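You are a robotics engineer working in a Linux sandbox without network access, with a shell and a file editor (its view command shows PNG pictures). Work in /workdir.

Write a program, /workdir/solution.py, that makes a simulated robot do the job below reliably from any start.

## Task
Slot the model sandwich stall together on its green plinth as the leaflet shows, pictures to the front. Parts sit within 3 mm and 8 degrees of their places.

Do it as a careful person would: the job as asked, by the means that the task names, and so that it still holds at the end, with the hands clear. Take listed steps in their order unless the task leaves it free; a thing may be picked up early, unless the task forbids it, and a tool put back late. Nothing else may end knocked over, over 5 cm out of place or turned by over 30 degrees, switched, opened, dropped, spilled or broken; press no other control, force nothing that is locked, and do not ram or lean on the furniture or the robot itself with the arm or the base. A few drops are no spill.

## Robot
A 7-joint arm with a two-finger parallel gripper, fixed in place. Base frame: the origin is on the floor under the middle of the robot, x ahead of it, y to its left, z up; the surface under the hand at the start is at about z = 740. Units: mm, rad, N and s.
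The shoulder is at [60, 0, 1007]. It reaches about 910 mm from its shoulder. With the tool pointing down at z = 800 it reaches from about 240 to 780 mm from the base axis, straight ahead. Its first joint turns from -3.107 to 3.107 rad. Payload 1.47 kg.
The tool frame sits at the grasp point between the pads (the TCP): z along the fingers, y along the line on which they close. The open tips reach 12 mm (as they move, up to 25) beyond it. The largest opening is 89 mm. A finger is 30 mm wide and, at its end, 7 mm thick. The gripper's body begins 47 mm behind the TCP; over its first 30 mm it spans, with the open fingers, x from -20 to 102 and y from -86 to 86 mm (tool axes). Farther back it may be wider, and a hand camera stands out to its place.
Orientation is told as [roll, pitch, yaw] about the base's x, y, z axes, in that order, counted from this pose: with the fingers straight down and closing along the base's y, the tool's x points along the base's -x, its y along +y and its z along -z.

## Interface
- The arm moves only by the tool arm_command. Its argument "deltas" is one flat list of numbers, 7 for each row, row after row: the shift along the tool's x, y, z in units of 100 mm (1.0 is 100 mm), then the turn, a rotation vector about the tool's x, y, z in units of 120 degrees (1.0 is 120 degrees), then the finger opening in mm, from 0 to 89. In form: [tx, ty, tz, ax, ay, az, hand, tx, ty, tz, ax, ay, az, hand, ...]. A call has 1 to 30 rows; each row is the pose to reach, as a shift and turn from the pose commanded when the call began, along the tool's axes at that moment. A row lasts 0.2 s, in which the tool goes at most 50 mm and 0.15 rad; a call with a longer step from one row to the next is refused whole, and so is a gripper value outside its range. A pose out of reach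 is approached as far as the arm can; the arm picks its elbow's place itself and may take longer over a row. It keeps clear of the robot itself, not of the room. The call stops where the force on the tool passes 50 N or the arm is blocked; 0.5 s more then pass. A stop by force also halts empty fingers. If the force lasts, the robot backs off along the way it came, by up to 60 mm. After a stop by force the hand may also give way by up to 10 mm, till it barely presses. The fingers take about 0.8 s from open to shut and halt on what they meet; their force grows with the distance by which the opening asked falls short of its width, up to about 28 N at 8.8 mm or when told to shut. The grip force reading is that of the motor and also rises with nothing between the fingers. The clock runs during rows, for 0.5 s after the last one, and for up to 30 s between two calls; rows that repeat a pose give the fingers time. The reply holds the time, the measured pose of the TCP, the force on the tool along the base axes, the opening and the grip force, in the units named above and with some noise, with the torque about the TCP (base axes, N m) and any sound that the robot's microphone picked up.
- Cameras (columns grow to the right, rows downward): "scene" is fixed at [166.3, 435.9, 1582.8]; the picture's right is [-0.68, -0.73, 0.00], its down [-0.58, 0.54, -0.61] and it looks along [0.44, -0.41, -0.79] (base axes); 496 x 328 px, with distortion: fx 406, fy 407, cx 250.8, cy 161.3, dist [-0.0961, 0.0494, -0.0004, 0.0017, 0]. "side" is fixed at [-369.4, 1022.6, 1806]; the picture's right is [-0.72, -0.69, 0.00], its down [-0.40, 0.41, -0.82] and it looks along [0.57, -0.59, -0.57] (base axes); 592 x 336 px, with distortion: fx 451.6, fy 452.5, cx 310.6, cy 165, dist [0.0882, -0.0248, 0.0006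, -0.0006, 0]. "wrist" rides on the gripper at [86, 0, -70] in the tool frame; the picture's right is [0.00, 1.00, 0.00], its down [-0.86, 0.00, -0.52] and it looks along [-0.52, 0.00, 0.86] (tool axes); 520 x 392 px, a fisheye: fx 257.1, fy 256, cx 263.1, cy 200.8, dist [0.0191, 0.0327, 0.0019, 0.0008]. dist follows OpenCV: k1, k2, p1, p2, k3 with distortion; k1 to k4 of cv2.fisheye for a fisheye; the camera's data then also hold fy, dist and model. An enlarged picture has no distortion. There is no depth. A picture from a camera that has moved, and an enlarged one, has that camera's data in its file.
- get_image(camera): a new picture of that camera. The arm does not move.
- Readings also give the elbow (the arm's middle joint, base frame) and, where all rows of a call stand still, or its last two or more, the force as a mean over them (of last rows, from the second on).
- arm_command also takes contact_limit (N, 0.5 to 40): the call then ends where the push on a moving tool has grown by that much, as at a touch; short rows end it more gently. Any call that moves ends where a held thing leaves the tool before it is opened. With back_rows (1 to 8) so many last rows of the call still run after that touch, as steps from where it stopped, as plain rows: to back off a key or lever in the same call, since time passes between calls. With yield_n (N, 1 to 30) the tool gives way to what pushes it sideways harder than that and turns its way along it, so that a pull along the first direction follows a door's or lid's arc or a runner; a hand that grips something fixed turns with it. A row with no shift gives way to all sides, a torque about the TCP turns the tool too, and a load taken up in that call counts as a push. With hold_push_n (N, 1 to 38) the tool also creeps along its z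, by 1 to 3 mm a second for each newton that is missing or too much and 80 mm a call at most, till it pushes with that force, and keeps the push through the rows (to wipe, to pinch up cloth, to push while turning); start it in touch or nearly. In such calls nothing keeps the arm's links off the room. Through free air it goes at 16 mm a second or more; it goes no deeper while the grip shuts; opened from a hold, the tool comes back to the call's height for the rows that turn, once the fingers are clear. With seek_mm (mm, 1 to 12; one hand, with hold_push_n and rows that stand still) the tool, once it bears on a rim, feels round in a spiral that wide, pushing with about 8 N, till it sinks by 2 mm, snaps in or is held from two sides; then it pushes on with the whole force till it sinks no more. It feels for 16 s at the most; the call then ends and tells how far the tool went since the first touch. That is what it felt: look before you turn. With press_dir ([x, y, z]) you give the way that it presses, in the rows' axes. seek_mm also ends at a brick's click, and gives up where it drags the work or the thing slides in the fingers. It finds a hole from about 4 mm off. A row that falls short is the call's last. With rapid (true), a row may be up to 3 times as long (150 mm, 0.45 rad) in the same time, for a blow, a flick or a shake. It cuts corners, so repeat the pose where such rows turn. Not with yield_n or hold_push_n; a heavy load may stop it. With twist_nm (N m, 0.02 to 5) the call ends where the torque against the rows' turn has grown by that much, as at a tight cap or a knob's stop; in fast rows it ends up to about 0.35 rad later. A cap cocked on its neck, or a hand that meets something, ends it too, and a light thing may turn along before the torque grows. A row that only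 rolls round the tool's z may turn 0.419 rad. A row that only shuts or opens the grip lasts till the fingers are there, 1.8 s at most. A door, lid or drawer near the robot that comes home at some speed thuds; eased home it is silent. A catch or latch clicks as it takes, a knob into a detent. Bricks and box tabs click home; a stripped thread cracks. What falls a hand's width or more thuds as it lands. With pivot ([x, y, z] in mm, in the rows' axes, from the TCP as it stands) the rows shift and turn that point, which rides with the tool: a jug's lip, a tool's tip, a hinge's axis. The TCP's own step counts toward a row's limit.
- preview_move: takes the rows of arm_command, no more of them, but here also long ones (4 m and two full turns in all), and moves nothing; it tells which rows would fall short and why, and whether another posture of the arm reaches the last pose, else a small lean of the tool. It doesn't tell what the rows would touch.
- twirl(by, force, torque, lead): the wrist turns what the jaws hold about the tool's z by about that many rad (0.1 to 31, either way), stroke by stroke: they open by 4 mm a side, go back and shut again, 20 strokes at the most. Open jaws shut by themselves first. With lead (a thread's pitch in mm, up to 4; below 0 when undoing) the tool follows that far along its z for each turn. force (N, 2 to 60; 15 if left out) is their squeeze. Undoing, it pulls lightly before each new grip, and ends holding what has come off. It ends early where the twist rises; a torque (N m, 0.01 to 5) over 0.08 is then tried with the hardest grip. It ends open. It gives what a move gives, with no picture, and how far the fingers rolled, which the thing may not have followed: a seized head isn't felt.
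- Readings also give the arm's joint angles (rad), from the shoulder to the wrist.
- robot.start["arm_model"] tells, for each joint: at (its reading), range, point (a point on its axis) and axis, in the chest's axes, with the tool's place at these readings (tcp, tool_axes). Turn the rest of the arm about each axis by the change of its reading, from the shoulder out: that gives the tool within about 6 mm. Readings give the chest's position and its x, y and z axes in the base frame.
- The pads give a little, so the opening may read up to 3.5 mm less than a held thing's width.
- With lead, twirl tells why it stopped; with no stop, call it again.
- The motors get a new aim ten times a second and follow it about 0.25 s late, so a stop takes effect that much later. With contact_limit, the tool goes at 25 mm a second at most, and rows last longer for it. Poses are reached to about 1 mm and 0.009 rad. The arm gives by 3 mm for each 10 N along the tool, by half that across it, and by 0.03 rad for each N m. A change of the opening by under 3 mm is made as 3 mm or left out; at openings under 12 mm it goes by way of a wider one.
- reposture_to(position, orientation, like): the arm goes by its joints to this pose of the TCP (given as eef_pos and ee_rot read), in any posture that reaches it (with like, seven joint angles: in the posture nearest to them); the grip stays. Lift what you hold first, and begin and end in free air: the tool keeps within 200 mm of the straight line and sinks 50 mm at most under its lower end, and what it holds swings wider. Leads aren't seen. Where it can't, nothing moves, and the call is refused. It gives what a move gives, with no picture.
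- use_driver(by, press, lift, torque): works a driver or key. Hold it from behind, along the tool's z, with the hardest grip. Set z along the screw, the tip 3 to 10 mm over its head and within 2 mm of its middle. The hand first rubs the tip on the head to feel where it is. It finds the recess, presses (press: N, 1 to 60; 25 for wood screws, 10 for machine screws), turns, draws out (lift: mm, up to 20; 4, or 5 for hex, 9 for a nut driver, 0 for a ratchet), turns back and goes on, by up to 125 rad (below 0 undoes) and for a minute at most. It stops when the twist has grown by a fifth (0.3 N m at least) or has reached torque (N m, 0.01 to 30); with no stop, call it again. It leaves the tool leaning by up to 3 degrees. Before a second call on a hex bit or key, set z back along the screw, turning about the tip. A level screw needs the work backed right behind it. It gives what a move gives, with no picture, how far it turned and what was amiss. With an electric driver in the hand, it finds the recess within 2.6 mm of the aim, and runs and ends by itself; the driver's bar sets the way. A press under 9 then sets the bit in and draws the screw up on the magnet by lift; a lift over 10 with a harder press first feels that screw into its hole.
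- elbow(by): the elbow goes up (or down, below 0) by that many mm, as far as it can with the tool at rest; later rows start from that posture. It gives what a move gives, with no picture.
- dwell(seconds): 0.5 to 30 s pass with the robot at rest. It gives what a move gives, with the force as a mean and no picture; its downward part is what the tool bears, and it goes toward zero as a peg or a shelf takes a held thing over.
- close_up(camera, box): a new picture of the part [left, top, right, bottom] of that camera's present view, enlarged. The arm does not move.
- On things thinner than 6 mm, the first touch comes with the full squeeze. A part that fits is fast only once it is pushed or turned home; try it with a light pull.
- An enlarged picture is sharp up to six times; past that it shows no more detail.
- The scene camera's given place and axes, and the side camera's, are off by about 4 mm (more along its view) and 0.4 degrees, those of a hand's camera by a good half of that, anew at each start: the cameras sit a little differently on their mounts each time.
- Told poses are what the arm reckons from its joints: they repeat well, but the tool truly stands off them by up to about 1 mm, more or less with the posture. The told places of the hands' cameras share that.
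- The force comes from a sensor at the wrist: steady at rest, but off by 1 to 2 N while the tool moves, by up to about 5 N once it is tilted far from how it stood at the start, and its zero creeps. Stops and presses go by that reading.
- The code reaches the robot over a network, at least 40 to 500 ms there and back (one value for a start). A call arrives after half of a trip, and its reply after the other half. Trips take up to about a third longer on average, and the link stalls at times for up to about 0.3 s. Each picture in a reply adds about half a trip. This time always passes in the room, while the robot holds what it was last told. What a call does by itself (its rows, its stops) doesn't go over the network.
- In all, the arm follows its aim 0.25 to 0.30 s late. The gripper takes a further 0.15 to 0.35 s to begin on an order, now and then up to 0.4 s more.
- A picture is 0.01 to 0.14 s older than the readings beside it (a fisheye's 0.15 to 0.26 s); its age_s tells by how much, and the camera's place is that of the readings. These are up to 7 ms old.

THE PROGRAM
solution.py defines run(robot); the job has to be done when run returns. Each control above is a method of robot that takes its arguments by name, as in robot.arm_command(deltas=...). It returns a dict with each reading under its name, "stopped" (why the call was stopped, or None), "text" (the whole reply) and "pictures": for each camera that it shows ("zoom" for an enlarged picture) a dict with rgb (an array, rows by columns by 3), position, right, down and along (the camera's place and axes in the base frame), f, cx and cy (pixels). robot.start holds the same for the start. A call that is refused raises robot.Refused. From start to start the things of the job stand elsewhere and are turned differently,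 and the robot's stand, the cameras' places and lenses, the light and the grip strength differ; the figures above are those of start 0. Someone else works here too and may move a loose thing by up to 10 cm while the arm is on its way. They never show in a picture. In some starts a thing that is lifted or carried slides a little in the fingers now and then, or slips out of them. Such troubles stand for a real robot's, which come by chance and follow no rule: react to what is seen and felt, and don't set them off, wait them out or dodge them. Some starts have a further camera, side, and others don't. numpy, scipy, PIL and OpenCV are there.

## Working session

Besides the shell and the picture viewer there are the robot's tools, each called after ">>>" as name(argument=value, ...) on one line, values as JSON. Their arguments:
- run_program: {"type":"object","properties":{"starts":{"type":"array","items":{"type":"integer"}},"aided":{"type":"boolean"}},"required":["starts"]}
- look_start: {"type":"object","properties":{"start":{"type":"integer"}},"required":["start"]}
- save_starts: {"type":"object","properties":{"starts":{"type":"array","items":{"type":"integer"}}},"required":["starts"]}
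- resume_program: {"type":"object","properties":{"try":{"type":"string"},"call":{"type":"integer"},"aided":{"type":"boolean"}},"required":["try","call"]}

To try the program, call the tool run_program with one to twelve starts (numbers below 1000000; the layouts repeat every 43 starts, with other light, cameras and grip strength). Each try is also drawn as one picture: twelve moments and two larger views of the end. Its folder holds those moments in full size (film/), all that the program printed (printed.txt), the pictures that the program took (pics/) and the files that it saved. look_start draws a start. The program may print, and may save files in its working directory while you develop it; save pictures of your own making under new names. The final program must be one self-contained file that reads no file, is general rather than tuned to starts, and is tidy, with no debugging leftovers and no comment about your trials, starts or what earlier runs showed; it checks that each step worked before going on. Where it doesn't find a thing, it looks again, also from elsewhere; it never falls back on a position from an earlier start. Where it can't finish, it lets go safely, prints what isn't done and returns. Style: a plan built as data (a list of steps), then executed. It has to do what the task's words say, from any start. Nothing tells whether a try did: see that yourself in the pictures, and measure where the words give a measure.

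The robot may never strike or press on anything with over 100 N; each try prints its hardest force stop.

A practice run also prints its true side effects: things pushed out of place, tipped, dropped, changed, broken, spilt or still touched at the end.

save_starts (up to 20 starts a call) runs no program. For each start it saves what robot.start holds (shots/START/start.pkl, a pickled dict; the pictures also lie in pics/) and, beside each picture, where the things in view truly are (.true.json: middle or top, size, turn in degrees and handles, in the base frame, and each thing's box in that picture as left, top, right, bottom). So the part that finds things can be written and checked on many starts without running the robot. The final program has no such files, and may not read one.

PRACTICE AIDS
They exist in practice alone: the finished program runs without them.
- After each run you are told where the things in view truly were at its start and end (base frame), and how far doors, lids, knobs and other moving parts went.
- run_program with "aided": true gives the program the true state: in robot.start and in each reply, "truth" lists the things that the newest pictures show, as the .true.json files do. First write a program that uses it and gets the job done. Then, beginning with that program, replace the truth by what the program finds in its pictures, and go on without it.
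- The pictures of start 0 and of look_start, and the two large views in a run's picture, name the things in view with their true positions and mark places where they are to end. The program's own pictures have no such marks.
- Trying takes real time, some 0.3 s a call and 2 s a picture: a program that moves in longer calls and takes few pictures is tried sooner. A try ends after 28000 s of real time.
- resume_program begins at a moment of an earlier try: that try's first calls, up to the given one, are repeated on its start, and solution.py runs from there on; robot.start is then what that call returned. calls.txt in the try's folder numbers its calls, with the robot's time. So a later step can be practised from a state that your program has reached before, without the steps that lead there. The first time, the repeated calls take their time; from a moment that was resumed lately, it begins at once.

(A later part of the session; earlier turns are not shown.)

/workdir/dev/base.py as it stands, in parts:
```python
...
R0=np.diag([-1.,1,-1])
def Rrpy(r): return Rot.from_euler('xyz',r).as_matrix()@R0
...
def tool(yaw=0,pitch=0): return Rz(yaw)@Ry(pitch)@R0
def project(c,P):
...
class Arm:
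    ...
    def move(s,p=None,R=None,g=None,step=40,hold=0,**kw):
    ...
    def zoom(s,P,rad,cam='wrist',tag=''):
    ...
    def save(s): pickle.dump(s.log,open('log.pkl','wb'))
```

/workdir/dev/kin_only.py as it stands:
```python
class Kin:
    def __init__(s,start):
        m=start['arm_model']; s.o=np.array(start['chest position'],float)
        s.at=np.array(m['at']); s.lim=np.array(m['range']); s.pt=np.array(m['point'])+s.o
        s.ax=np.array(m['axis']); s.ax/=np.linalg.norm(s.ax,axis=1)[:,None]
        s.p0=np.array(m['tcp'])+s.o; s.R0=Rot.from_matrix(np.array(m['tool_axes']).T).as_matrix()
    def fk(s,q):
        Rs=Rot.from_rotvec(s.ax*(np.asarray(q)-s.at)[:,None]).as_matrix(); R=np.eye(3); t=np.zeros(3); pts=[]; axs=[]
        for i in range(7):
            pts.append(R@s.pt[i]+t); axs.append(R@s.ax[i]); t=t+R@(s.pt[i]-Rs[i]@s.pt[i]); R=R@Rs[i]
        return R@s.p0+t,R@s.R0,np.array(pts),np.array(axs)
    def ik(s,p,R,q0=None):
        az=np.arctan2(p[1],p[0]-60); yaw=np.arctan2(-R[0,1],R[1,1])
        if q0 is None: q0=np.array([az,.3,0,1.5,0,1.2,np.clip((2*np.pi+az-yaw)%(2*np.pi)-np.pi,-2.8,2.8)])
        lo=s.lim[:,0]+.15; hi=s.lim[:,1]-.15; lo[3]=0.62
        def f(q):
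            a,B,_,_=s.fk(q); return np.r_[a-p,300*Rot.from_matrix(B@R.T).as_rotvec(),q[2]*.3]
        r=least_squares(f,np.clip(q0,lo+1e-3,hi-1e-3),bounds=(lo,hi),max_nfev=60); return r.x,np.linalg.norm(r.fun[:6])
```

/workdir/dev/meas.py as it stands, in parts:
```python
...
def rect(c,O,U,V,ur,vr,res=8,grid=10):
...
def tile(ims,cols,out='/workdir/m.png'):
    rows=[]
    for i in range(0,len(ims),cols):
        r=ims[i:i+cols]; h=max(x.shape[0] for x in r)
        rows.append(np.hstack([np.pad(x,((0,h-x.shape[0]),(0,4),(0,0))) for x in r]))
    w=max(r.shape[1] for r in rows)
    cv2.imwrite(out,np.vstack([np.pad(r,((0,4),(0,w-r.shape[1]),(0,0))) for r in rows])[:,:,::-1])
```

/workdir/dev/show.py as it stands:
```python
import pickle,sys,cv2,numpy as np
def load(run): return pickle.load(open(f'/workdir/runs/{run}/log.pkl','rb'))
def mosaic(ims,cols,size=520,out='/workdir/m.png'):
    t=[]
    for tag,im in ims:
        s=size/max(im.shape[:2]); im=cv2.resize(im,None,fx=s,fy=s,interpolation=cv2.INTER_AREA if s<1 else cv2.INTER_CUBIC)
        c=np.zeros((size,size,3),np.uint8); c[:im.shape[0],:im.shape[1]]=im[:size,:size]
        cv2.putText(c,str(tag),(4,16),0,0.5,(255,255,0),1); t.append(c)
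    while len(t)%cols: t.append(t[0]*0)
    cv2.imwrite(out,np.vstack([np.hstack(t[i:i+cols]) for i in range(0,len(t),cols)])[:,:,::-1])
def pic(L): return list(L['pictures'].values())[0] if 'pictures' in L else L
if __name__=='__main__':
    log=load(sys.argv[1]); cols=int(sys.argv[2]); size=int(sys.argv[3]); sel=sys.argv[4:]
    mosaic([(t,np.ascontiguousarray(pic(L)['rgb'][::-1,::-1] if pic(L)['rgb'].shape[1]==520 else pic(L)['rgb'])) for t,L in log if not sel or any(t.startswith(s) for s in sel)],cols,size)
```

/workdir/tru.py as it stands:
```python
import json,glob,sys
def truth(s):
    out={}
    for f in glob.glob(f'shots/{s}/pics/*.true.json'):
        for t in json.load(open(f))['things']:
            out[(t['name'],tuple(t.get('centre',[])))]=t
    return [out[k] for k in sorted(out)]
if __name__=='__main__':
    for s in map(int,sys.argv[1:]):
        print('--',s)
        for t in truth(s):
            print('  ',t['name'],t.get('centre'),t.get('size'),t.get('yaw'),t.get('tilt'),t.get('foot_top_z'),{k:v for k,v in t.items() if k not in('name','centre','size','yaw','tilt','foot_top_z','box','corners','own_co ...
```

```bash
cd /workdir; python3 -c "
import pickle,numpy as np,glob
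o=pickle.load(open(sorted(glob.glob('runs/*/log.pkl'))[-1],'rb'))
for t,p,L in o:
    if t!='D0': print(t,*np.round(p-[595,105,900],2),'|',*np.round(L['eef_pos']-p,1),'|',*np.round(np.degrees(L['ee_rot']),1),'|',*np.round(np.degrees(L['joint angles']),1))
"
```

```text
R 0.0 0.0 0.0 | 0.4 -0.1 0.1 | -0.1 0.0 -90.1 | 10.1 18.1 1.1 105.1 -0.3 57.0 -78.6
A 0.0 0.0 0.0 | 0.2 -0.4 0.3 | -0.1 0.1 -90.2 | 10.1 18.0 1.1 105.1 -0.3 57.0 -78.6
A 0.15 0.0 0.0 | 0.1 -0.4 0.2 | -0.1 0.1 -90.2 | 10.1 18.0 1.1 105.1 -0.3 57.0 -78.6
A 0.3 0.0 0.0 | 0.0 -0.4 0.2 | -0.1 0.1 -90.2 | 10.1 18.0 1.1 105.1 -0.3 57.0 -78.6
A 0.45 0.0 0.0 | -0.2 -0.4 0.2 | -0.1 0.1 -90.2 | 10.1 18.0 1.1 105.1 -0.3 57.0 -78.6
A 0.6 0.0 0.0 | -0.3 -0.4 0.2 | -0.1 0.1 -90.2 | 10.1 18.0 1.1 105.1 -0.3 57.0 -78.6
A 0.75 0.0 0.0 | -0.5 -0.4 0.2 | -0.1 0.1 -90.2 | 10.1 18.0 1.1 105.1 -0.3 57.0 -78.6
A 0.9 0.0 0.0 | 0.4 0.1 0.2 | -0.1 0.1 -90.2 | 10.1 18.2 1.1 104.8 -0.3 57.0 -78.5
A 1.05 0.0 0.0 | 0.2 0.0 0.1 | -0.1 0.1 -90.2 | 10.1 18.2 1.1 104.9 -0.3 57.0 -78.5
A 1.2 0.0 0.0 | 0.0 0.0 0.1 | -0.1 0.1 -90.2 | 10.1 18.2 1.1 104.9 -0.3 57.0 -78.5
A 1.35 0.0 0.0 | -0.1 0.0 0.1 | -0.1 0.1 -90.2 | 10.1 18.2 1.1 104.9 -0.3 57.0 -78.5
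A 1.5 0.0 0.0 | -0.3 0.0 0.1 | -0.1 0.1 -90.2 | 10.1 18.2 1.1 104.9 -0.3 57.0 -78.5
A 1.65 0.0 0.0 | -0.4 0.0 0.1 | -0.1 0.1 -90.2 | 10.1 18.2 1.1 104.9 -0.3 57.0 -78.5
A 1.8 0.0 0.0 | -0.6 0.0 0.1 | -0.1 0.1 -90.2 | 10.1 18.2 1.1 104.9 -0.3 57.0 -78.5
A 1.95 0.0 0.0 | -0.8 0.0 0.1 | -0.1 0.1 -90.2 | 10.1 18.2 1.1 104.9 -0.3 57.0 -78.5
A 2.1 0.0 0.0 | -0.9 0.0 0.1 | -0.1 0.1 -90.2 | 10.1 18.2 1.1 104.9 -0.3 57.0 -78.5
A 2.25 0.0 0.0 | -1.0 0.0 0.1 | -0.1 0.1 -90.2 | 10.1 18.2 1.1 104.9 -0.3 57.0 -78.5
A 2.4 0.0 0.0 | -0.1 -0.3 0.4 | -0.1 0.1 -90.2 | 10.0 18.4 1.1 104.6 -0.3 57.1 -78.6
A 2.55 0.0 0.0 | -1.0 0.0 0.3 | -0.1 0.1 -90.2 | 10.1 18.3 1.1 104.7 -0.3 57.1 -78.5
A 2.7 0.0 0.0 | -1.2 0.0 0.3 | -0.1 0.1 -90.2 | 10.1 18.3 1.1 104.7 -0.3 57.1 -78.5
A 2.85 0.0 0.0 | -1.4 0.0 0.3 | -0.1 0.1 -90.2 | 10.1 18.3 1.1 104.7 -0.3 57.1 -78.5
A 3.0 0.0 0.0 | -1.5 0.0 0.2 | -0.1 0.1 -90.2 | 10.1 18.3 1.1 104.7 -0.3 57.1 -78.5
A 3.15 0.0 0.0 | -0.0 -0.3 0.4 | -0.1 0.1 -90.2 | 10.0 18.5 1.1 104.4 -0.3 57.2 -78.6
A 3.3 0.0 0.0 | -0.3 -0.3 0.4 | -0.1 0.1 -90.2 | 10.0 18.5 1.1 104.4 -0.3 57.2 -78.6
A 3.45 0.0 0.0 | -0.5 -0.3 0.4 | -0.1 0.1 -90.2 | 10.0 18.5 1.1 104.4 -0.3 57.2 -78.6
A 3.6 0.0 0.0 | -0.6 -0.3 0.3 | -0.1 0.1 -90.2 | 10.0 18.5 1.1 104.4 -0.3 57.2 -78.6
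B 0.0 0.0 0.0 | -0.9 -0.1 0.1 | -0.1 0.1 -90.2 | 10.1 17.9 1.1 105.3 -0.3 56.9 -78.5
B 0.0 0.2 0.0 | -0.6 -0.4 0.3 | -0.1 0.1 -90.2 | 10.1 17.9 1.1 105.3 -0.3 56.9 -78.5
B 0.0 0.4 0.0 | -0.6 -0.6 0.3 | -0.1 0.1 -90.2 | 10.1 17.9 1.1 105.3 -0.3 56.9 -78.5
B 0.0 0.6 0.0 | -1.2 0.2 0.2 | -0.1 0.1 -90.2 | 10.1 17.8 1.2 105.4 -0.3 56.9 -78.4
B 0.0 0.8 0.0 | -1.1 -0.2 0.2 | -0.1 0.1 -90.2 | 10.1 17.8 1.2 105.4 -0.3 56.9 -78.4
B 0.0 1.0 0.0 | -1.1 -0.4 0.2 | -0.1 0.1 -90.2 | 10.1 17.8 1.2 105.4 -0.3 56.9 -78.4
B 0.0 1.2 0.0 | -0.2 0.0 0.2 | -0.1 0.1 -90.2 | 10.2 18.0 1.2 105.1 -0.3 57.0 -78.4
B 0.0 1.4 0.0 | -0.3 -0.3 0.1 | -0.1 0.1 -90.2 | 10.2 18.0 1.2 105.1 -0.3 57.0 -78.4
B 0.0 1.6 0.0 | -0.3 -0.5 0.1 | -0.1 0.1 -90.2 | 10.2 18.0 1.2 105.1 -0.3 57.0 -78.4
B 0.0 1.8 0.0 | -1.1 0.4 0.1 | -0.1 0.1 -90.2 | 10.2 17.9 1.2 105.2 -0.4 56.9 -78.3
B 0.0 2.0 0.0 | -1.0 -0.2 0.1 | -0.1 0.1 -90.2 | 10.2 17.9 1.2 105.3 -0.4 56.9 -78.3
B 0.0 2.2 0.0 | -1.0 -0.4 0.0 | -0.1 0.1 -90.2 | 10.2 17.9 1.2 105.3 -0.3 56.9 -78.3
B 0.0 2.4 0.0 | -1.0 -0.6 0.0 | -0.1 0.1 -90.2 | 10.2 17.9 1.2 105.3 -0.4 56.9 -78.3
B 0.0 2.6 0.0 | -1.0 -0.8 0.1 | -0.1 0.1 -90.2 | 10.2 17.9 1.2 105.3 -0.3 56.9 -78.3
B 0.0 2.8 0.0 | -0.5 0.6 -0.1 | -0.1 0.1 -90.2 | 10.3 18.0 1.3 105.1 -0.4 57.0 -78.1
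B 0.0 3.0 0.0 | -0.5 0.2 -0.2 | -0.1 0.1 -90.2 | 10.3 18.0 1.3 105.1 -0.4 56.9 -78.1
B 0.0 3.2 0.0 | -0.5 0.0 -0.2 | -0.1 0.1 -90.2 | 10.3 18.0 1.3 105.1 -0.4 56.9 -78.1
B 0.0 3.4 0.0 | -0.5 -0.2 -0.2 | -0.1 0.1 -90.2 | 10.3 18.0 1.3 105.1 -0.4 56.9 -78.1
B 0.0 3.6 0.0 | -0.5 -0.4 -0.2 | -0.1 0.1 -90.2 | 10.3 18.0 1.3 105.1 -0.4 56.9 -78.1
B 0.0 3.8 0.0 | -0.5 -0.6 -0.2 | -0.1 0.1 -90.2 | 10.3 18.0 1.3 105.1 -0.4 56.9 -78.1
C 0.82 -1.38 -2.75 | -1.0 -0.1 -0.6 | -0.2 0.1 -90.2 | 9.9 18.2 1.1 105.5 -0.3 56.5 -78.6
C -2.9 1.88 2.48 | -0.4 0.0 0.0 | -0.1 0.1 -90.2 | 10.2 17.3 1.3 105.8 -0.4 57.0 -78.2
C 0.64 1.38 0.26 | -0.8 -0.4 0.1 | -0.1 0.1 -90.2 | 10.1 18.0 1.2 105.1 -0.4 57.0 -78.3
C 2.61 1.9 -2.98 | -0.4 -0.5 0.5 | -0.1 0.1 -90.2 | 10.1 18.6 1.2 104.8 -0.4 56.7 -78.3
C 2.14 -2.8 1.38 | -0.6 0.4 -0.2 | -0.1 0.1 -90.2 | 9.8 18.1 1.1 104.8 -0.3 57.2 -78.8
C -1.95 2.18 0.25 | -0.6 0.1 0.4 | -0.1 0.0 -90.2 | 10.1 17.6 1.4 105.7 -0.4 56.9 -78.2
C -1.2 -0.46 -2.83 | -0.9 0.1 -0.1 | -0.1 0.1 -90.2 | 9.9 17.8 1.3 105.9 -0.4 56.4 -78.5
C -2.25 1.02 0.88 | -0.9 0.2 0.2 | -0.1 0.1 -90.2 | 10.0 17.4 1.3 105.9 -0.4 56.8 -78.3
C 0.69 -0.7 2.98 | -0.4 0.3 0.2 | -0.1 0.1 -90.2 | 9.9 17.8 1.3 104.9 -0.4 57.4 -78.5
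C 2.89 1.11 0.9 | -1.4 -0.3 -0.1 | -0.1 0.1 -90.2 | 9.9 18.3 1.3 104.6 -0.4 57.2 -78.4
C 1.13 -0.67 -2.19 | -1.3 0.2 -0.2 | -0.1 0.0 -90.2 | 9.9 18.1 1.3 105.4 -0.4 56.6 -78.5
C 1.33 0.15 -1.14 | -0.4 0.0 0.3 | -0.1 0.1 -90.2 | 9.9 18.2 1.3 105.0 -0.4 56.8 -78.5
C -0.08 2.34 2.6 | -0.6 -0.1 -0.2 | -0.1 0.0 -90.2 | 10.0 17.8 1.4 105.1 -0.4 57.2 -78.2
C -0.85 0.43 -1.07 | -1.3 -0.5 0.2 | -0.1 0.1 -90.2 | 9.9 17.7 1.4 105.7 -0.4 56.7 -78.4
C 0.57 -0.97 -0.65 | -1.1 0.5 -0.5 | -0.1 0.1 -90.2 | 9.8 18.0 1.3 105.4 -0.4 56.7 -78.5
D 0.0 0.0 0.0 | -1.1 0.3 -0.5 | -0.2 0.0 -90.2 | 9.9 17.9 1.4 105.4 -0.4 56.9 -78.4
D 0.0 0.0 0.0 | -1.0 0.6 -0.4 | -0.2 0.0 -90.2 | 9.8 17.9 1.5 105.4 -0.4 56.9 -78.4
D 0.0 0.0 0.0 | -0.8 0.3 -0.6 | -0.2 0.0 -90.2 | 9.8 17.9 1.5 105.3 -0.5 56.9 -78.3
D 0.0 0.0 0.0 | -0.9 0.3 -0.1 | -0.1 0.1 -90.2 | 9.7 17.9 1.5 105.3 -0.5 56.9 -78.3
D 0.0 0.0 0.0 | -1.1 0.4 0.1 | -0.1 0.1 -90.2 | 9.7 17.9 1.6 105.4 -0.5 56.9 -78.3
D2 0.0 0.0 0.0 | -1.3 0.2 -0.3 | -0.2 0.0 -90.2 | 9.7 17.9 1.6 105.4 -0.5 56.9 -78.3
D2 0.1 0.0 0.0 | -1.4 0.5 -0.5 | -0.2 0.0 -90.2 | 9.6 17.9 1.7 105.4 -0.5 56.9 -78.3
D2 0.2 0.0 0.0 | -1.0 -0.5 -0.3 | -0.2 0.0 -90.2 | 9.5 17.9 1.7 105.3 -0.5 56.9 -78.4
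D2 0.3 0.0 0.0 | -1.6 0.2 -0.5 | -0.2 0.0 -90.2 | 9.6 17.9 1.7 105.4 -0.5 56.9 -78.3
D2 0.4 0.0 0.0 | -1.5 0.4 0.2 | -0.2 0.0 -90.2 | 9.5 17.9 1.8 105.3 -0.6 57.0 -78.3
D2 0.5 0.0 0.0 | -1.3 0.3 -0.4 | -0.2 0.0 -90.2 | 9.5 18.0 1.8 105.3 -0.6 56.9 -78.3
D2 0.6 0.0 0.0 | -1.2 0.3 -0.1 | -0.1 0.0 -90.2 | 9.5 18.0 1.9 105.3 -0.6 56.9 -78.3
D2 0.7 0.0 0.0 | -1.2 0.4 -0.6 | -0.2 0.0 -90.2 | 9.4 18.0 1.9 105.3 -0.6 56.9 -78.2
E 0.0 0.0 0.0 | -1.4 0.1 -0.3 | -0.1 0.1 -90.2 | 9.4 17.8 1.9 105.5 -0.6 56.8 -78.3
E 0.0 0.0 -1.0 | -1.4 0.0 -0.3 | -0.1 0.1 -90.2 | 9.4 17.9 1.9 105.6 -0.6 56.7 -78.3
E 0.0 0.0 -2.0 | -1.3 -0.1 -0.5 | -0.1 0.1 -90.2 | 9.4 17.9 1.9 105.7 -0.6 56.5 -78.3
E 0.0 0.0 -3.0 | -1.2 0.1 0.1 | -0.1 0.1 -90.2 | 9.4 18.0 1.9 105.7 -0.6 56.4 -78.3
E 0.0 0.0 -4.0 | -1.3 0.2 -0.1 | -0.1 0.1 -90.2 | 9.4 18.1 1.9 105.8 -0.6 56.2 -78.3
E 0.0 0.0 -5.0 | -1.2 0.1 -0.2 | -0.1 0.1 -90.2 | 9.4 18.1 1.9 105.9 -0.6 56.1 -78.3
E 0.0 0.0 -6.0 | -1.3 -0.1 -0.2 | -0.1 0.1 -90.2 | 9.4 18.2 1.9 106.0 -0.6 55.9 -78.3
E 0.0 0.0 -7.0 | -1.2 0.3 0.1 | -0.1 0.1 -90.2 | 9.4 18.3 1.9 106.0 -0.6 55.8 -78.3
E 0.0 0.0 -8.0 | -1.2 0.1 0.1 | -0.1 0.1 -90.2 | 9.4 18.4 1.9 106.1 -0.6 55.7 -78.3
E 0.0 0.0 -9.0 | -0.9 0.0 -0.1 | -0.1 0.1 -90.2 | 9.4 18.5 1.9 106.1 -0.6 55.5 -78.3
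E 0.0 0.0 -10.0 | -0.8 0.2 -0.1 | -0.1 0.1 -90.2 | 9.4 18.6 1.9 106.1 -0.7 55.4 -78.2
E 0.0 0.0 -11.0 | -0.9 0.0 -0.1 | -0.1 0.1 -90.2 | 9.4 18.6 1.9 106.2 -0.7 55.3 -78.2
E 0.0 0.0 -12.0 | -1.2 0.1 -0.1 | -0.1 0.1 -90.2 | 9.4 18.7 1.9 106.3 -0.7 55.1 -78.2
E 0.0 0.0 -13.0 | -1.1 0.3 -0.2 | -0.1 0.1 -90.2 | 9.4 18.8 1.9 106.4 -0.7 55.0 -78.2
E 0.0 0.0 -14.0 | -1.1 0.0 -0.2 | -0.1 0.1 -90.2 | 9.4 18.9 1.9 106.4 -0.7 54.8 -78.2
F 0.0 0.0 0.0 | -1.3 0.2 -0.4 | -0.1 0.1 -90.2 | 9.3 17.9 2.0 105.5 -0.6 56.8 -78.2
F 0.15 0.0 0.0 | -1.2 0.1 0.0 | -0.1 0.1 -90.2 | 9.3 17.9 2.0 105.4 -0.6 56.8 -78.2
F 0.3 0.0 0.0 | -1.4 0.2 0.0 | -0.1 0.1 -90.2 | 9.3 17.9 2.0 105.4 -0.6 56.8 -78.2
F 0.45 0.0 0.0 | -1.6 0.2 0.0 | -0.1 0.1 -90.2 | 9.3 17.9 2.0 105.4 -0.6 56.8 -78.2
F 0.6 0.0 0.0 | -1.7 0.2 0.0 | -0.1 0.1 -90.2 | 9.3 17.9 2.0 105.4 -0.6 56.8 -78.2
F 0.75 0.0 0.0 | -1.9 0.2 0.0 | -0.1 0.1 -90.2 | 9.3 17.9 2.0 105.4 -0.6 56.8 -78.2
F 0.9 0.0 0.0 | -2.0 0.2 0.0 | -0.1 0.1 -90.2 | 9.3 17.9 2.0 105.4 -0.6 56.8 -78.2
F 1.05 0.0 0.0 | -1.0 0.9 -0.2 | -0.1 0.1 -90.2 | 9.3 18.0 2.0 105.2 -0.7 56.9 -78.2
F 1.2 0.0 0.0 | -1.3 0.8 -0.2 | -0.1 0.1 -90.2 | 9.3 18.0 2.0 105.2 -0.7 56.9 -78.2
F 1.35 0.0 0.0 | -1.1 -0.4 -0.1 | -0.1 0.1 -90.2 | 9.2 18.1 2.0 105.1 -0.6 56.9 -78.3
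F 1.5 0.0 0.0 | -1.3 -0.3 -0.2 | -0.1 0.1 -90.2 | 9.3 18.1 2.0 105.1 -0.7 56.9 -78.3
F 1.65 0.0 0.0 | -1.4 -0.3 -0.1 | -0.1 0.1 -90.2 | 9.3 18.1 2.0 105.1 -0.6 56.9 -78.3
R 0.0 0.0 0.0 | 0.2 -0.3 -0.1 | -0.1 0.1 -90.2 | 9.3 18.1 2.0 105.1 -0.6 56.9 -78.3
R 0.15 0.0 0.0 | 0.1 -0.3 -0.1 | -0.1 0.1 -90.2 | 9.3 18.1 2.0 105.1 -0.6 56.9 -78.3
R 0.3 0.0 0.0 | -0.1 -0.3 -0.1 | -0.1 0.1 -90.2 | 9.3 18.1 2.0 105.1 -0.6 56.9 -78.3
R 0.45 0.0 0.0 | -0.2 -0.3 -0.1 | -0.1 0.1 -90.2 | 9.3 18.1 2.0 105.1 -0.6 56.9 -78.3
R 0.6 0.0 0.0 | -0.4 -0.3 -0.1 | -0.1 0.1 -90.2 | 9.3 18.1 2.0 105.1 -0.6 56.9 -78.3
R 0.75 0.0 0.0 | -0.5 -0.3 -0.1 | -0.1 0.1 -90.2 | 9.3 18.1 2.0 105.1 -0.6 56.9 -78.3
R 0.9 0.0 0.0 | -0.7 -0.3 -0.1 | -0.1 0.1 -90.2 | 9.3 18.1 2.0 105.1 -0.6 56.9 -78.3
R 1.05 0.0 0.0 | 0.4 0.5 0.1 | -0.1 0.1 -90.2 | 9.3 18.3 2.0 104.8 -0.7 57.0 -78.3
G 0.0 0.0 0.0 | 0.1 -0.1 -0.3 | -0.1 0.1 -90.2 | 9.2 18.1 2.0 105.1 -0.7 56.9 -78.3
G 0.0 0.0 0.0 | 0.2 0.0 -0.2 | -0.1 0.1 -90.2 | 9.2 18.1 2.0 105.1 -0.7 56.9 -78.3
G 0.0 0.0 0.0 | 0.2 -0.1 -0.2 | -0.1 0.1 -89.7 | 9.2 18.1 2.1 105.1 -0.7 56.9 -78.8
G 0.0 0.0 0.0 | 0.2 0.0 -0.2 | -0.1 0.1 -89.7 | 9.2 18.1 2.1 105.1 -0.7 56.9 -78.8
G 0.0 0.0 0.0 | 0.2 -0.1 -0.2 | -0.1 0.1 -89.7 | 9.2 18.1 2.1 105.1 -0.7 56.9 -78.8
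G 0.0 0.0 0.0 | 0.2 0.0 -0.2 | -0.1 0.1 -89.7 | 9.2 18.1 2.1 105.1 -0.7 56.9 -78.8
G 0.0 0.0 0.0 | 0.2 0.0 -0.2 | -0.1 0.1 -89.7 | 9.2 18.1 2.1 105.1 -0.7 56.9 -78.8
G 0.0 0.0 0.0 | 0.2 -0.1 -0.2 | -0.1 0.1 -89.2 | 9.1 18.1 2.2 105.1 -0.7 56.9 -79.3
G 0.0 0.0 0.0 | 0.2 0.0 -0.2 | -0.1 0.1 -89.2 | 9.1 18.1 2.1 105.1 -0.7 56.9 -79.3
G 0.0 0.0 0.0 | 0.2 0.0 -0.2 | -0.1 0.1 -89.2 | 9.1 18.1 2.1 105.1 -0.7 56.9 -79.3
G 0.0 0.0 0.0 | 0.2 0.0 -0.2 | -0.1 0.1 -89.2 | 9.1 18.1 2.1 105.1 -0.7 56.9 -79.3
G 0.0 0.0 0.0 | 0.2 0.0 -0.2 | -0.1 0.1 -89.2 | 9.1 18.1 2.1 105.1 -0.7 56.9 -79.3
```

```bash
cd /workdir; python3 -c "
import pickle,numpy as np,glob
o=pickle.load(open('runs/008_start2/log.pkl','rb'))
P=np.array([L['eef_pos'] for t,p,L in o if t not in 'RG'])-[595,105,900]
U=[P[0]]
for p in P:
    if np.linalg.norm(np.array(U)-p,axis=1).min()>.3: U.append(p)
U=np.array(U); print(len(U))
g=np.arange(-2.2,2.2,.02); best=[]
for kx in g[g>=0]:
    K=np.stack(np.meshgrid([kx],g,g),-1).reshape(-1,3); s=abs(np.exp(2j*np.pi*K@U.T).mean(1)); s[np.linalg.norm(K,axis=1)<.5]=0
    i=s.argmax(); best.append((s[i],*K[i]))
for b in sorted(best)[::-1][:12]: print(np.round(b,2))
"

```

```text
55
[ 0.49  0.42 -0.68  0.02]
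[ 0.49  0.4  -0.7   0.02]
[ 0.49  0.44 -0.68  0.02]
[ 0.48  0.38 -0.7   0.02]
[0.48 1.8  0.46 0.54]
[ 0.48  0.46 -0.66  0.02]
[0.48 1.82 0.48 0.54]
[0.48 1.78 0.46 0.54]
[ 0.47  0.06 -0.8  -1.88]
[ 0.47  0.36 -0.72  0.02]
[0.47 1.84 0.5  0.54]
[ 0.47  0.04 -0.82 -1.88]
```

```bash
cd /workdir
cat > dev/t3.py <<'E'
from scipy.optimize import least_squares
def rpy(R): return [float(x) for x in Rot.from_matrix(R@R0).as_euler('xyz')]
def run(robot):
    import builtins; global print; print=lambda *a:None
    a=Arm(robot); K=Kin(robot.start)
    T={t['name']:t for t in robot.start['truth']}
    def rep(p,R):
        best=min((K.ik(np.array(p,float),R,q0) for q0 in [None]+[np.array([.3,0,0,2,j5,j6,j7]) for j5 in(-1,0,1) for j6 in (0,1) for j7 in(-2,0,2)]),key=lambda r:round(r[1])*100+abs(r[0][2])+abs(r[0][4])*.3)
        L=robot.reposture_to(position=[float(x) for x in p],orientation=rpy(R),like=[float(x) for x in best[0]])
        a.last=L; a.p=np.array(L['eef_pos']); a.R=Rrpy(L['ee_rot'])
    for n in('model table','model parasol'):
        t=T[n]; c=np.array(t['centre'])
        if t['tilt']<5: continue
        for yaw,pit in((90,20),(90,-25),(-90,-25)) if n=='model table' else ((90,20),(90,-25),(150,-20)):
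            R=tool(yaw,pit); d=R@a.cR[:,2]; 
            p=c-d*215-R@a.cp; p[2]=max(p[2],870)
            rep(p+[0,0,60],R); a.move(p,R,hold=1); a.zoom(c,48 if 'sol' in n else 28,tag=n[6:]); a.log[-1][1]['truth0']=t; a.move(p+[0,0,80])
    if T['model table']['tilt']>170:
        C=a.cams['scene']['position']; P=np.array([520,200,1020.]); v=(P-C)/np.linalg.norm(P-C)
        z=np.array([0,0,-1.]); z-=v*(v@z); z/=np.linalg.norm(z)
        for tag,R in(('y',np.c_[np.cross(v,z),v,z]),('x',np.c_[-v,np.cross(z,-v),z])):
            rep(P,R)
            for g in((3,) if tag=='y' else (3,36,60,89)):
                a.move(g=g,hold=2); a.zoom(P-z*50,95,cam='scene',tag=f'grip{tag}{g}'); a.log[-1][1]['pose']=(np.array(a.last['eef_pos']),Rrpy(a.last['ee_rot']))
            a.zoom(P-z*110,200,cam='scene',tag=f'grip{tag}all'); a.log[-1][1]['pose']=(np.array(a.last['eef_pos']),Rrpy(a.last['ee_rot']))
    a.save()
E
cat dev/base.py dev/kin_only.py dev/t3.py > solution.py
```

```text
(no output)
```

>>> run_program(starts=[8,26], aided=true)

```text
start 8: the program ran to its end; ended at 70 s after 38 calls; force stops 0; side effects: none; picture: runs/009_start8/film.png
truly, at the start (base frame, mm): stall back wall middle [685.0, 315.0, 788.0], turned -90.0 degrees; stall side wall middle [600.0, 355.0, 791.0], turned -90.0 degrees; stall side wall middle [685.0, -125.0, 791.0], turned -90.0 degrees; dotted stall panel middle [600.0, -85.0, 770.0], turned -90.0 degrees; model chalkboard middle [515.0, -30.0, 771.0], turned -90.0 degrees; dark tree half middle [685.0, -50.0, 787.0], turned -90.0 degrees; stall counter middle [680.0, 40.0, 769.0], turned -90.0 degrees; striped stall roof middle [679.0, 167.0, 774.0], turned -90.0 degrees; stall sign middle [515.0, 315.0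, 767.0], turned -90.0 degrees; pale tree half middle [600.0, 275.0, 780.0], turned -90.0 degrees; model table middle [528.0, -233.0, 758.0], turned -20.0 degrees; model parasol middle [469.0, -255.0, 772.0], turned -97.0 degrees
truly, at the end (base frame, mm): stall back wall middle [685.0, 315.0, 788.0], turned -90.0 degrees; stall side wall middle [600.0, 355.0, 791.0], turned -90.0 degrees; stall side wall middle [685.0, -125.0, 791.0], turned -90.0 degrees; dotted stall panel middle [600.0, -85.0, 770.0], turned -90.0 degrees; model chalkboard middle [515.0, -30.0, 771.0], turned -90.0 degrees; dark tree half middle [685.0, -50.0, 787.0], turned -90.0 degrees; stall counter middle [680.0, 40.0, 769.0], turned -90.0 degrees; striped stall roof middle [679.0, 167.0, 774.0], turned -90.0 degrees; stall sign middle [515.0, 315.0, 767.0], turned -90.0 degrees; pale tree half middle [600.0, 275.0, 780.0], turned -90.0 degrees; model table middle [528.0, -233.0, 758.0], turned -20.0 degrees; model parasol middle [469.0, -255.0, 772.0], turned -97.0 degrees; stall plinth middle [550.0, 115.0, 764.0], turned -90.0 degrees; stall parts board middle [595.0, 115.0, 756.0], turned -90.0 degrees; stall leaflet middle [856.0, 39.0, 873.0], turned -95.0 degrees

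start 26: the program ran to its end; ended at 41 s after 24 calls; force stops 0; side effects: none; picture: runs/009_start26/film.png
truly, at the start (base frame, mm): stall back wall middle [685.0, 315.0, 788.0], turned -90.0 degrees; stall side wall middle [600.0, 355.0, 791.0], turned -90.0 degrees; stall side wall middle [685.0, -125.0, 791.0], turned -90.0 degrees; dotted stall panel middle [600.0, -85.0, 770.0], turned -90.0 degrees; model chalkboard middle [515.0, -30.0, 771.0], turned -90.0 degrees; dark tree half middle [685.0, -50.0, 787.0], turned -90.0 degrees; stall counter middle [680.0, 40.0, 769.0], turned -90.0 degrees; striped stall roof middle [679.0, 167.0, 774.0], turned -90.0 degrees; stall sign middle [515.0, 315.0, 767.0], turned -90.0 degrees; pale tree half middle [600.0, 275.0, 780.0], turned -90.0 degrees; model table middle [369.0, 46.0, 753.0], turned -12.0 degrees; model parasol middle [509.0, -173.0, 765.0], turned -54.0 degrees; stall plinth middle [550.0, 115.0, 764.0], turned -90.0 degrees; stall parts board middle [595.0, 115.0, 756.0], turned -90.0 degrees
truly, at the end (base frame, mm): stall back wall middle [685.0, 315.0, 788.0], turned -90.0 degrees; stall side wall middle [600.0, 355.0, 791.0], turned -90.0 degrees; stall side wall middle [685.0, -125.0, 791.0], turned -90.0 degrees; dotted stall panel middle [600.0, -85.0, 770.0], turned -90.0 degrees; model chalkboard middle [515.0, -30.0, 771.0], turned -90.0 degrees; dark tree half middle [685.0, -50.0, 787.0], turned -90.0 degrees; stall counter middle [680.0, 40.0, 769.0], turned -90.0 degrees; striped stall roof middle [679.0, 167.0, 774.0], turned -90.0 degrees; stall sign middle [515.0, 315.0, 767.0], turned -90.0 degrees; pale tree half middle [600.0, 275.0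, 780.0], turned -90.0 degrees; model table middle [369.0, 46.0, 753.0], turned -12.0 degrees; model parasol middle [509.0, -173.0, 765.0], turned -54.0 degrees; blue napkin middle [594.0, -357.0, 764.0], its own corners [[649.0, -301.0, 779.0], [585.0, -311.0, 753.0], [542.0, -460.0, 773.0], [672.0, -385.0, 754.0]], 25% lying open; stall plinth middle [550.0, 115.0, 764.0], turned -90.0 degrees; stall parts board middle [595.0, 115.0, 756.0], turned -90.0 degrees; stall leaflet middle [859.0, 102.0, 873.0], turned -87.0 degrees
```

```bash
cd /workdir; ls runs; python3 -c "
import sys,glob; sys.path.insert(0,'dev')
from show import *
ims=[]
for r in sorted(glob.glob('runs/*/log.pkl'))[-2:]:
    ims+=[(t,np.ascontiguousarray(pic(L)['rgb'][::-1,::-1])) for t,L in load(r.split('/')[1]) if not t.startswith('grip')]
mosaic(ims,6,320)"
```

```text
002_start1
005_start2
006_start2
007_start2
008_start2
009_start26
009_start8
```

View /workdir/m.png

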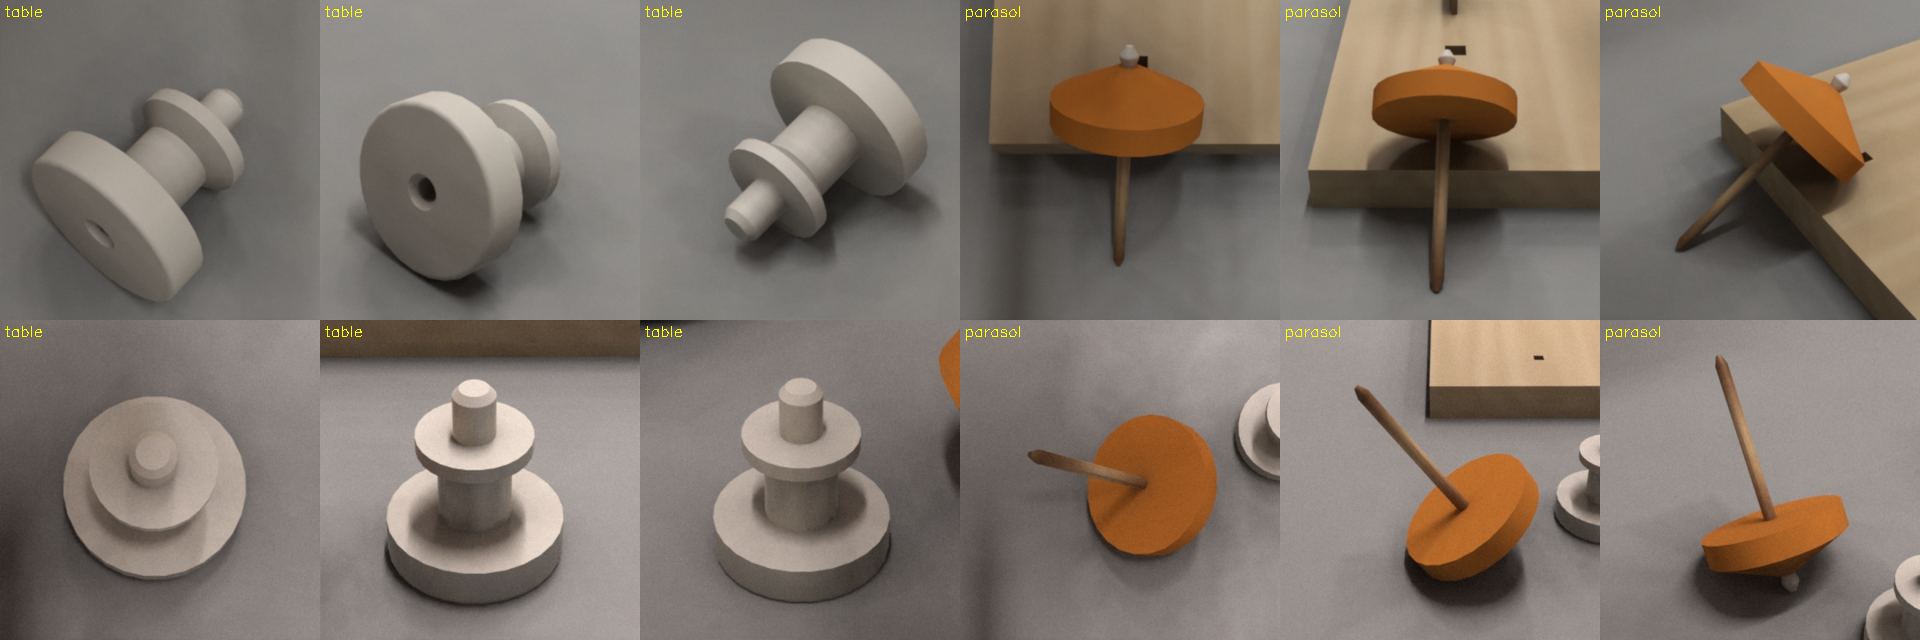

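```bash
cd /workdir/dev; cat > m4.py <<'E'
from meas import *
L=dict(load('009_start8')); print(list(L))
def v(t,ax,ur,vr,res):
    p,R=L[t]['pose']; return rect(pic(L[t]),p,R[:,ax],-R[:,2],ur,vr,res,20)
tile([v('gripy3',0,(-80,140),(-35,150),3.2),v('gripyall',0,(-120,160),(-35,330),1.8),v('gripxall',1,(-120,120),(-35,330),1.8),v('gripx3',1,(-90,90),(-35,130),3.2),v('gripx36',1,(-90,90),(-35,130),3.2),v('gripx60',1,(-90,90),(-35,130),3.2)],3)
E
python3 m4.py
```

```text
['table', 'parasol', 'gripy3', 'gripyall', 'gripx3', 'gripx36', 'gripx60', 'gripx89', 'gripxall']
```

View /workdir/m.png

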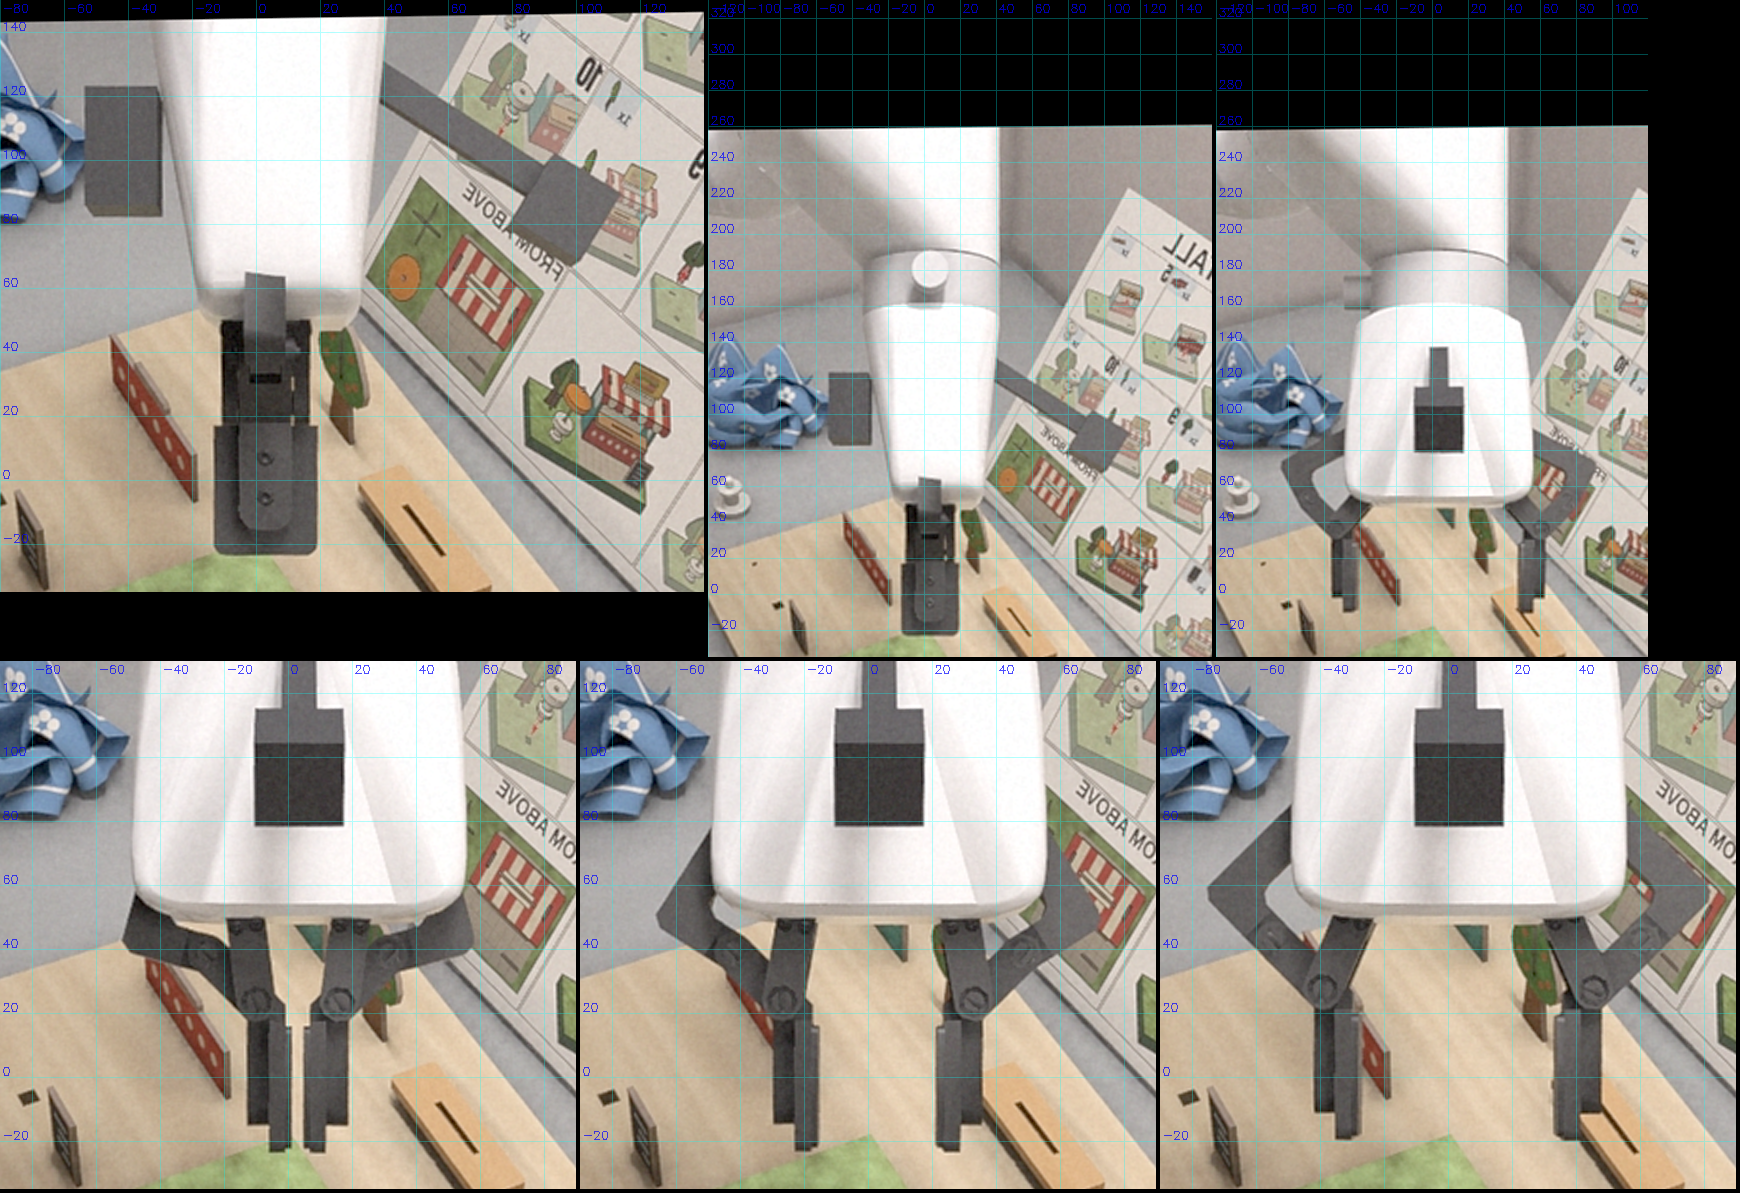

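```bash
cd /workdir/dev
cat > m5.py <<'E'
from meas import *
from itertools import product
sys.path.insert(0,'/workdir'); import os; os.chdir('/workdir')
from tru import truth
rows=[]
for s in range(43):
    d=pickle.load(open(f'shots/{s}/start.pkl','rb')); T={t['name']:t for t in truth(s)}; r=[]
    for n in('stall back wall','dotted stall panel','stall sign','model chalkboard'):
        c=np.array(T[n]['centre']); w,_,h=T[n]['size']
        def sc(p):
            v=c-p['position']; uv=project(p,c)[0]; H,W=p['rgb'].shape[:2]
            return p['f']*v[0]/(v@v) if 0<uv[0]<W and 0<uv[1]<H and v@p['along']>0 else -1
        p=max(d['pictures'].values(),key=sc)
        r.append(cv2.resize(rect(p,c+[-1.5,0,5],[0,-1,0],[0,0,1],(-w/2-4,w/2+4),(-h/2,h/2),1,0),(60,56)))
    rows.append(np.hstack(r))
    if 'stall leaflet' in T: print(s,T['stall leaflet'])
tile(rows,6)
E
python3 m5.py
```

```text
9 {'name': 'stall leaflet', 'centre': [906.0, 8.0, 873.0], 'size': [420.0, 193.0, 265.0], 'yaw': -86.0, 'tilt': 0, 'foot_top_z': [740.0, 1005.0], 'box': [112, 57, 230, 203]}
18 {'name': 'stall leaflet', 'centre': [852.0, 161.0, 873.0], 'size': [420.0, 193.0, 265.0], 'yaw': -91.0, 'tilt': 0, 'foot_top_z': [740.0, 1005.0], 'box': [41, 20, 228, 227]}
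25 {'name': 'stall leaflet', 'centre': [853.0, 197.0, 873.0], 'size': [420.0, 193.0, 265.0], 'yaw': -91.0, 'tilt': 0, 'foot_top_z': [740.0, 1005.0], 'box': [29, 30, 232, 229]}
```

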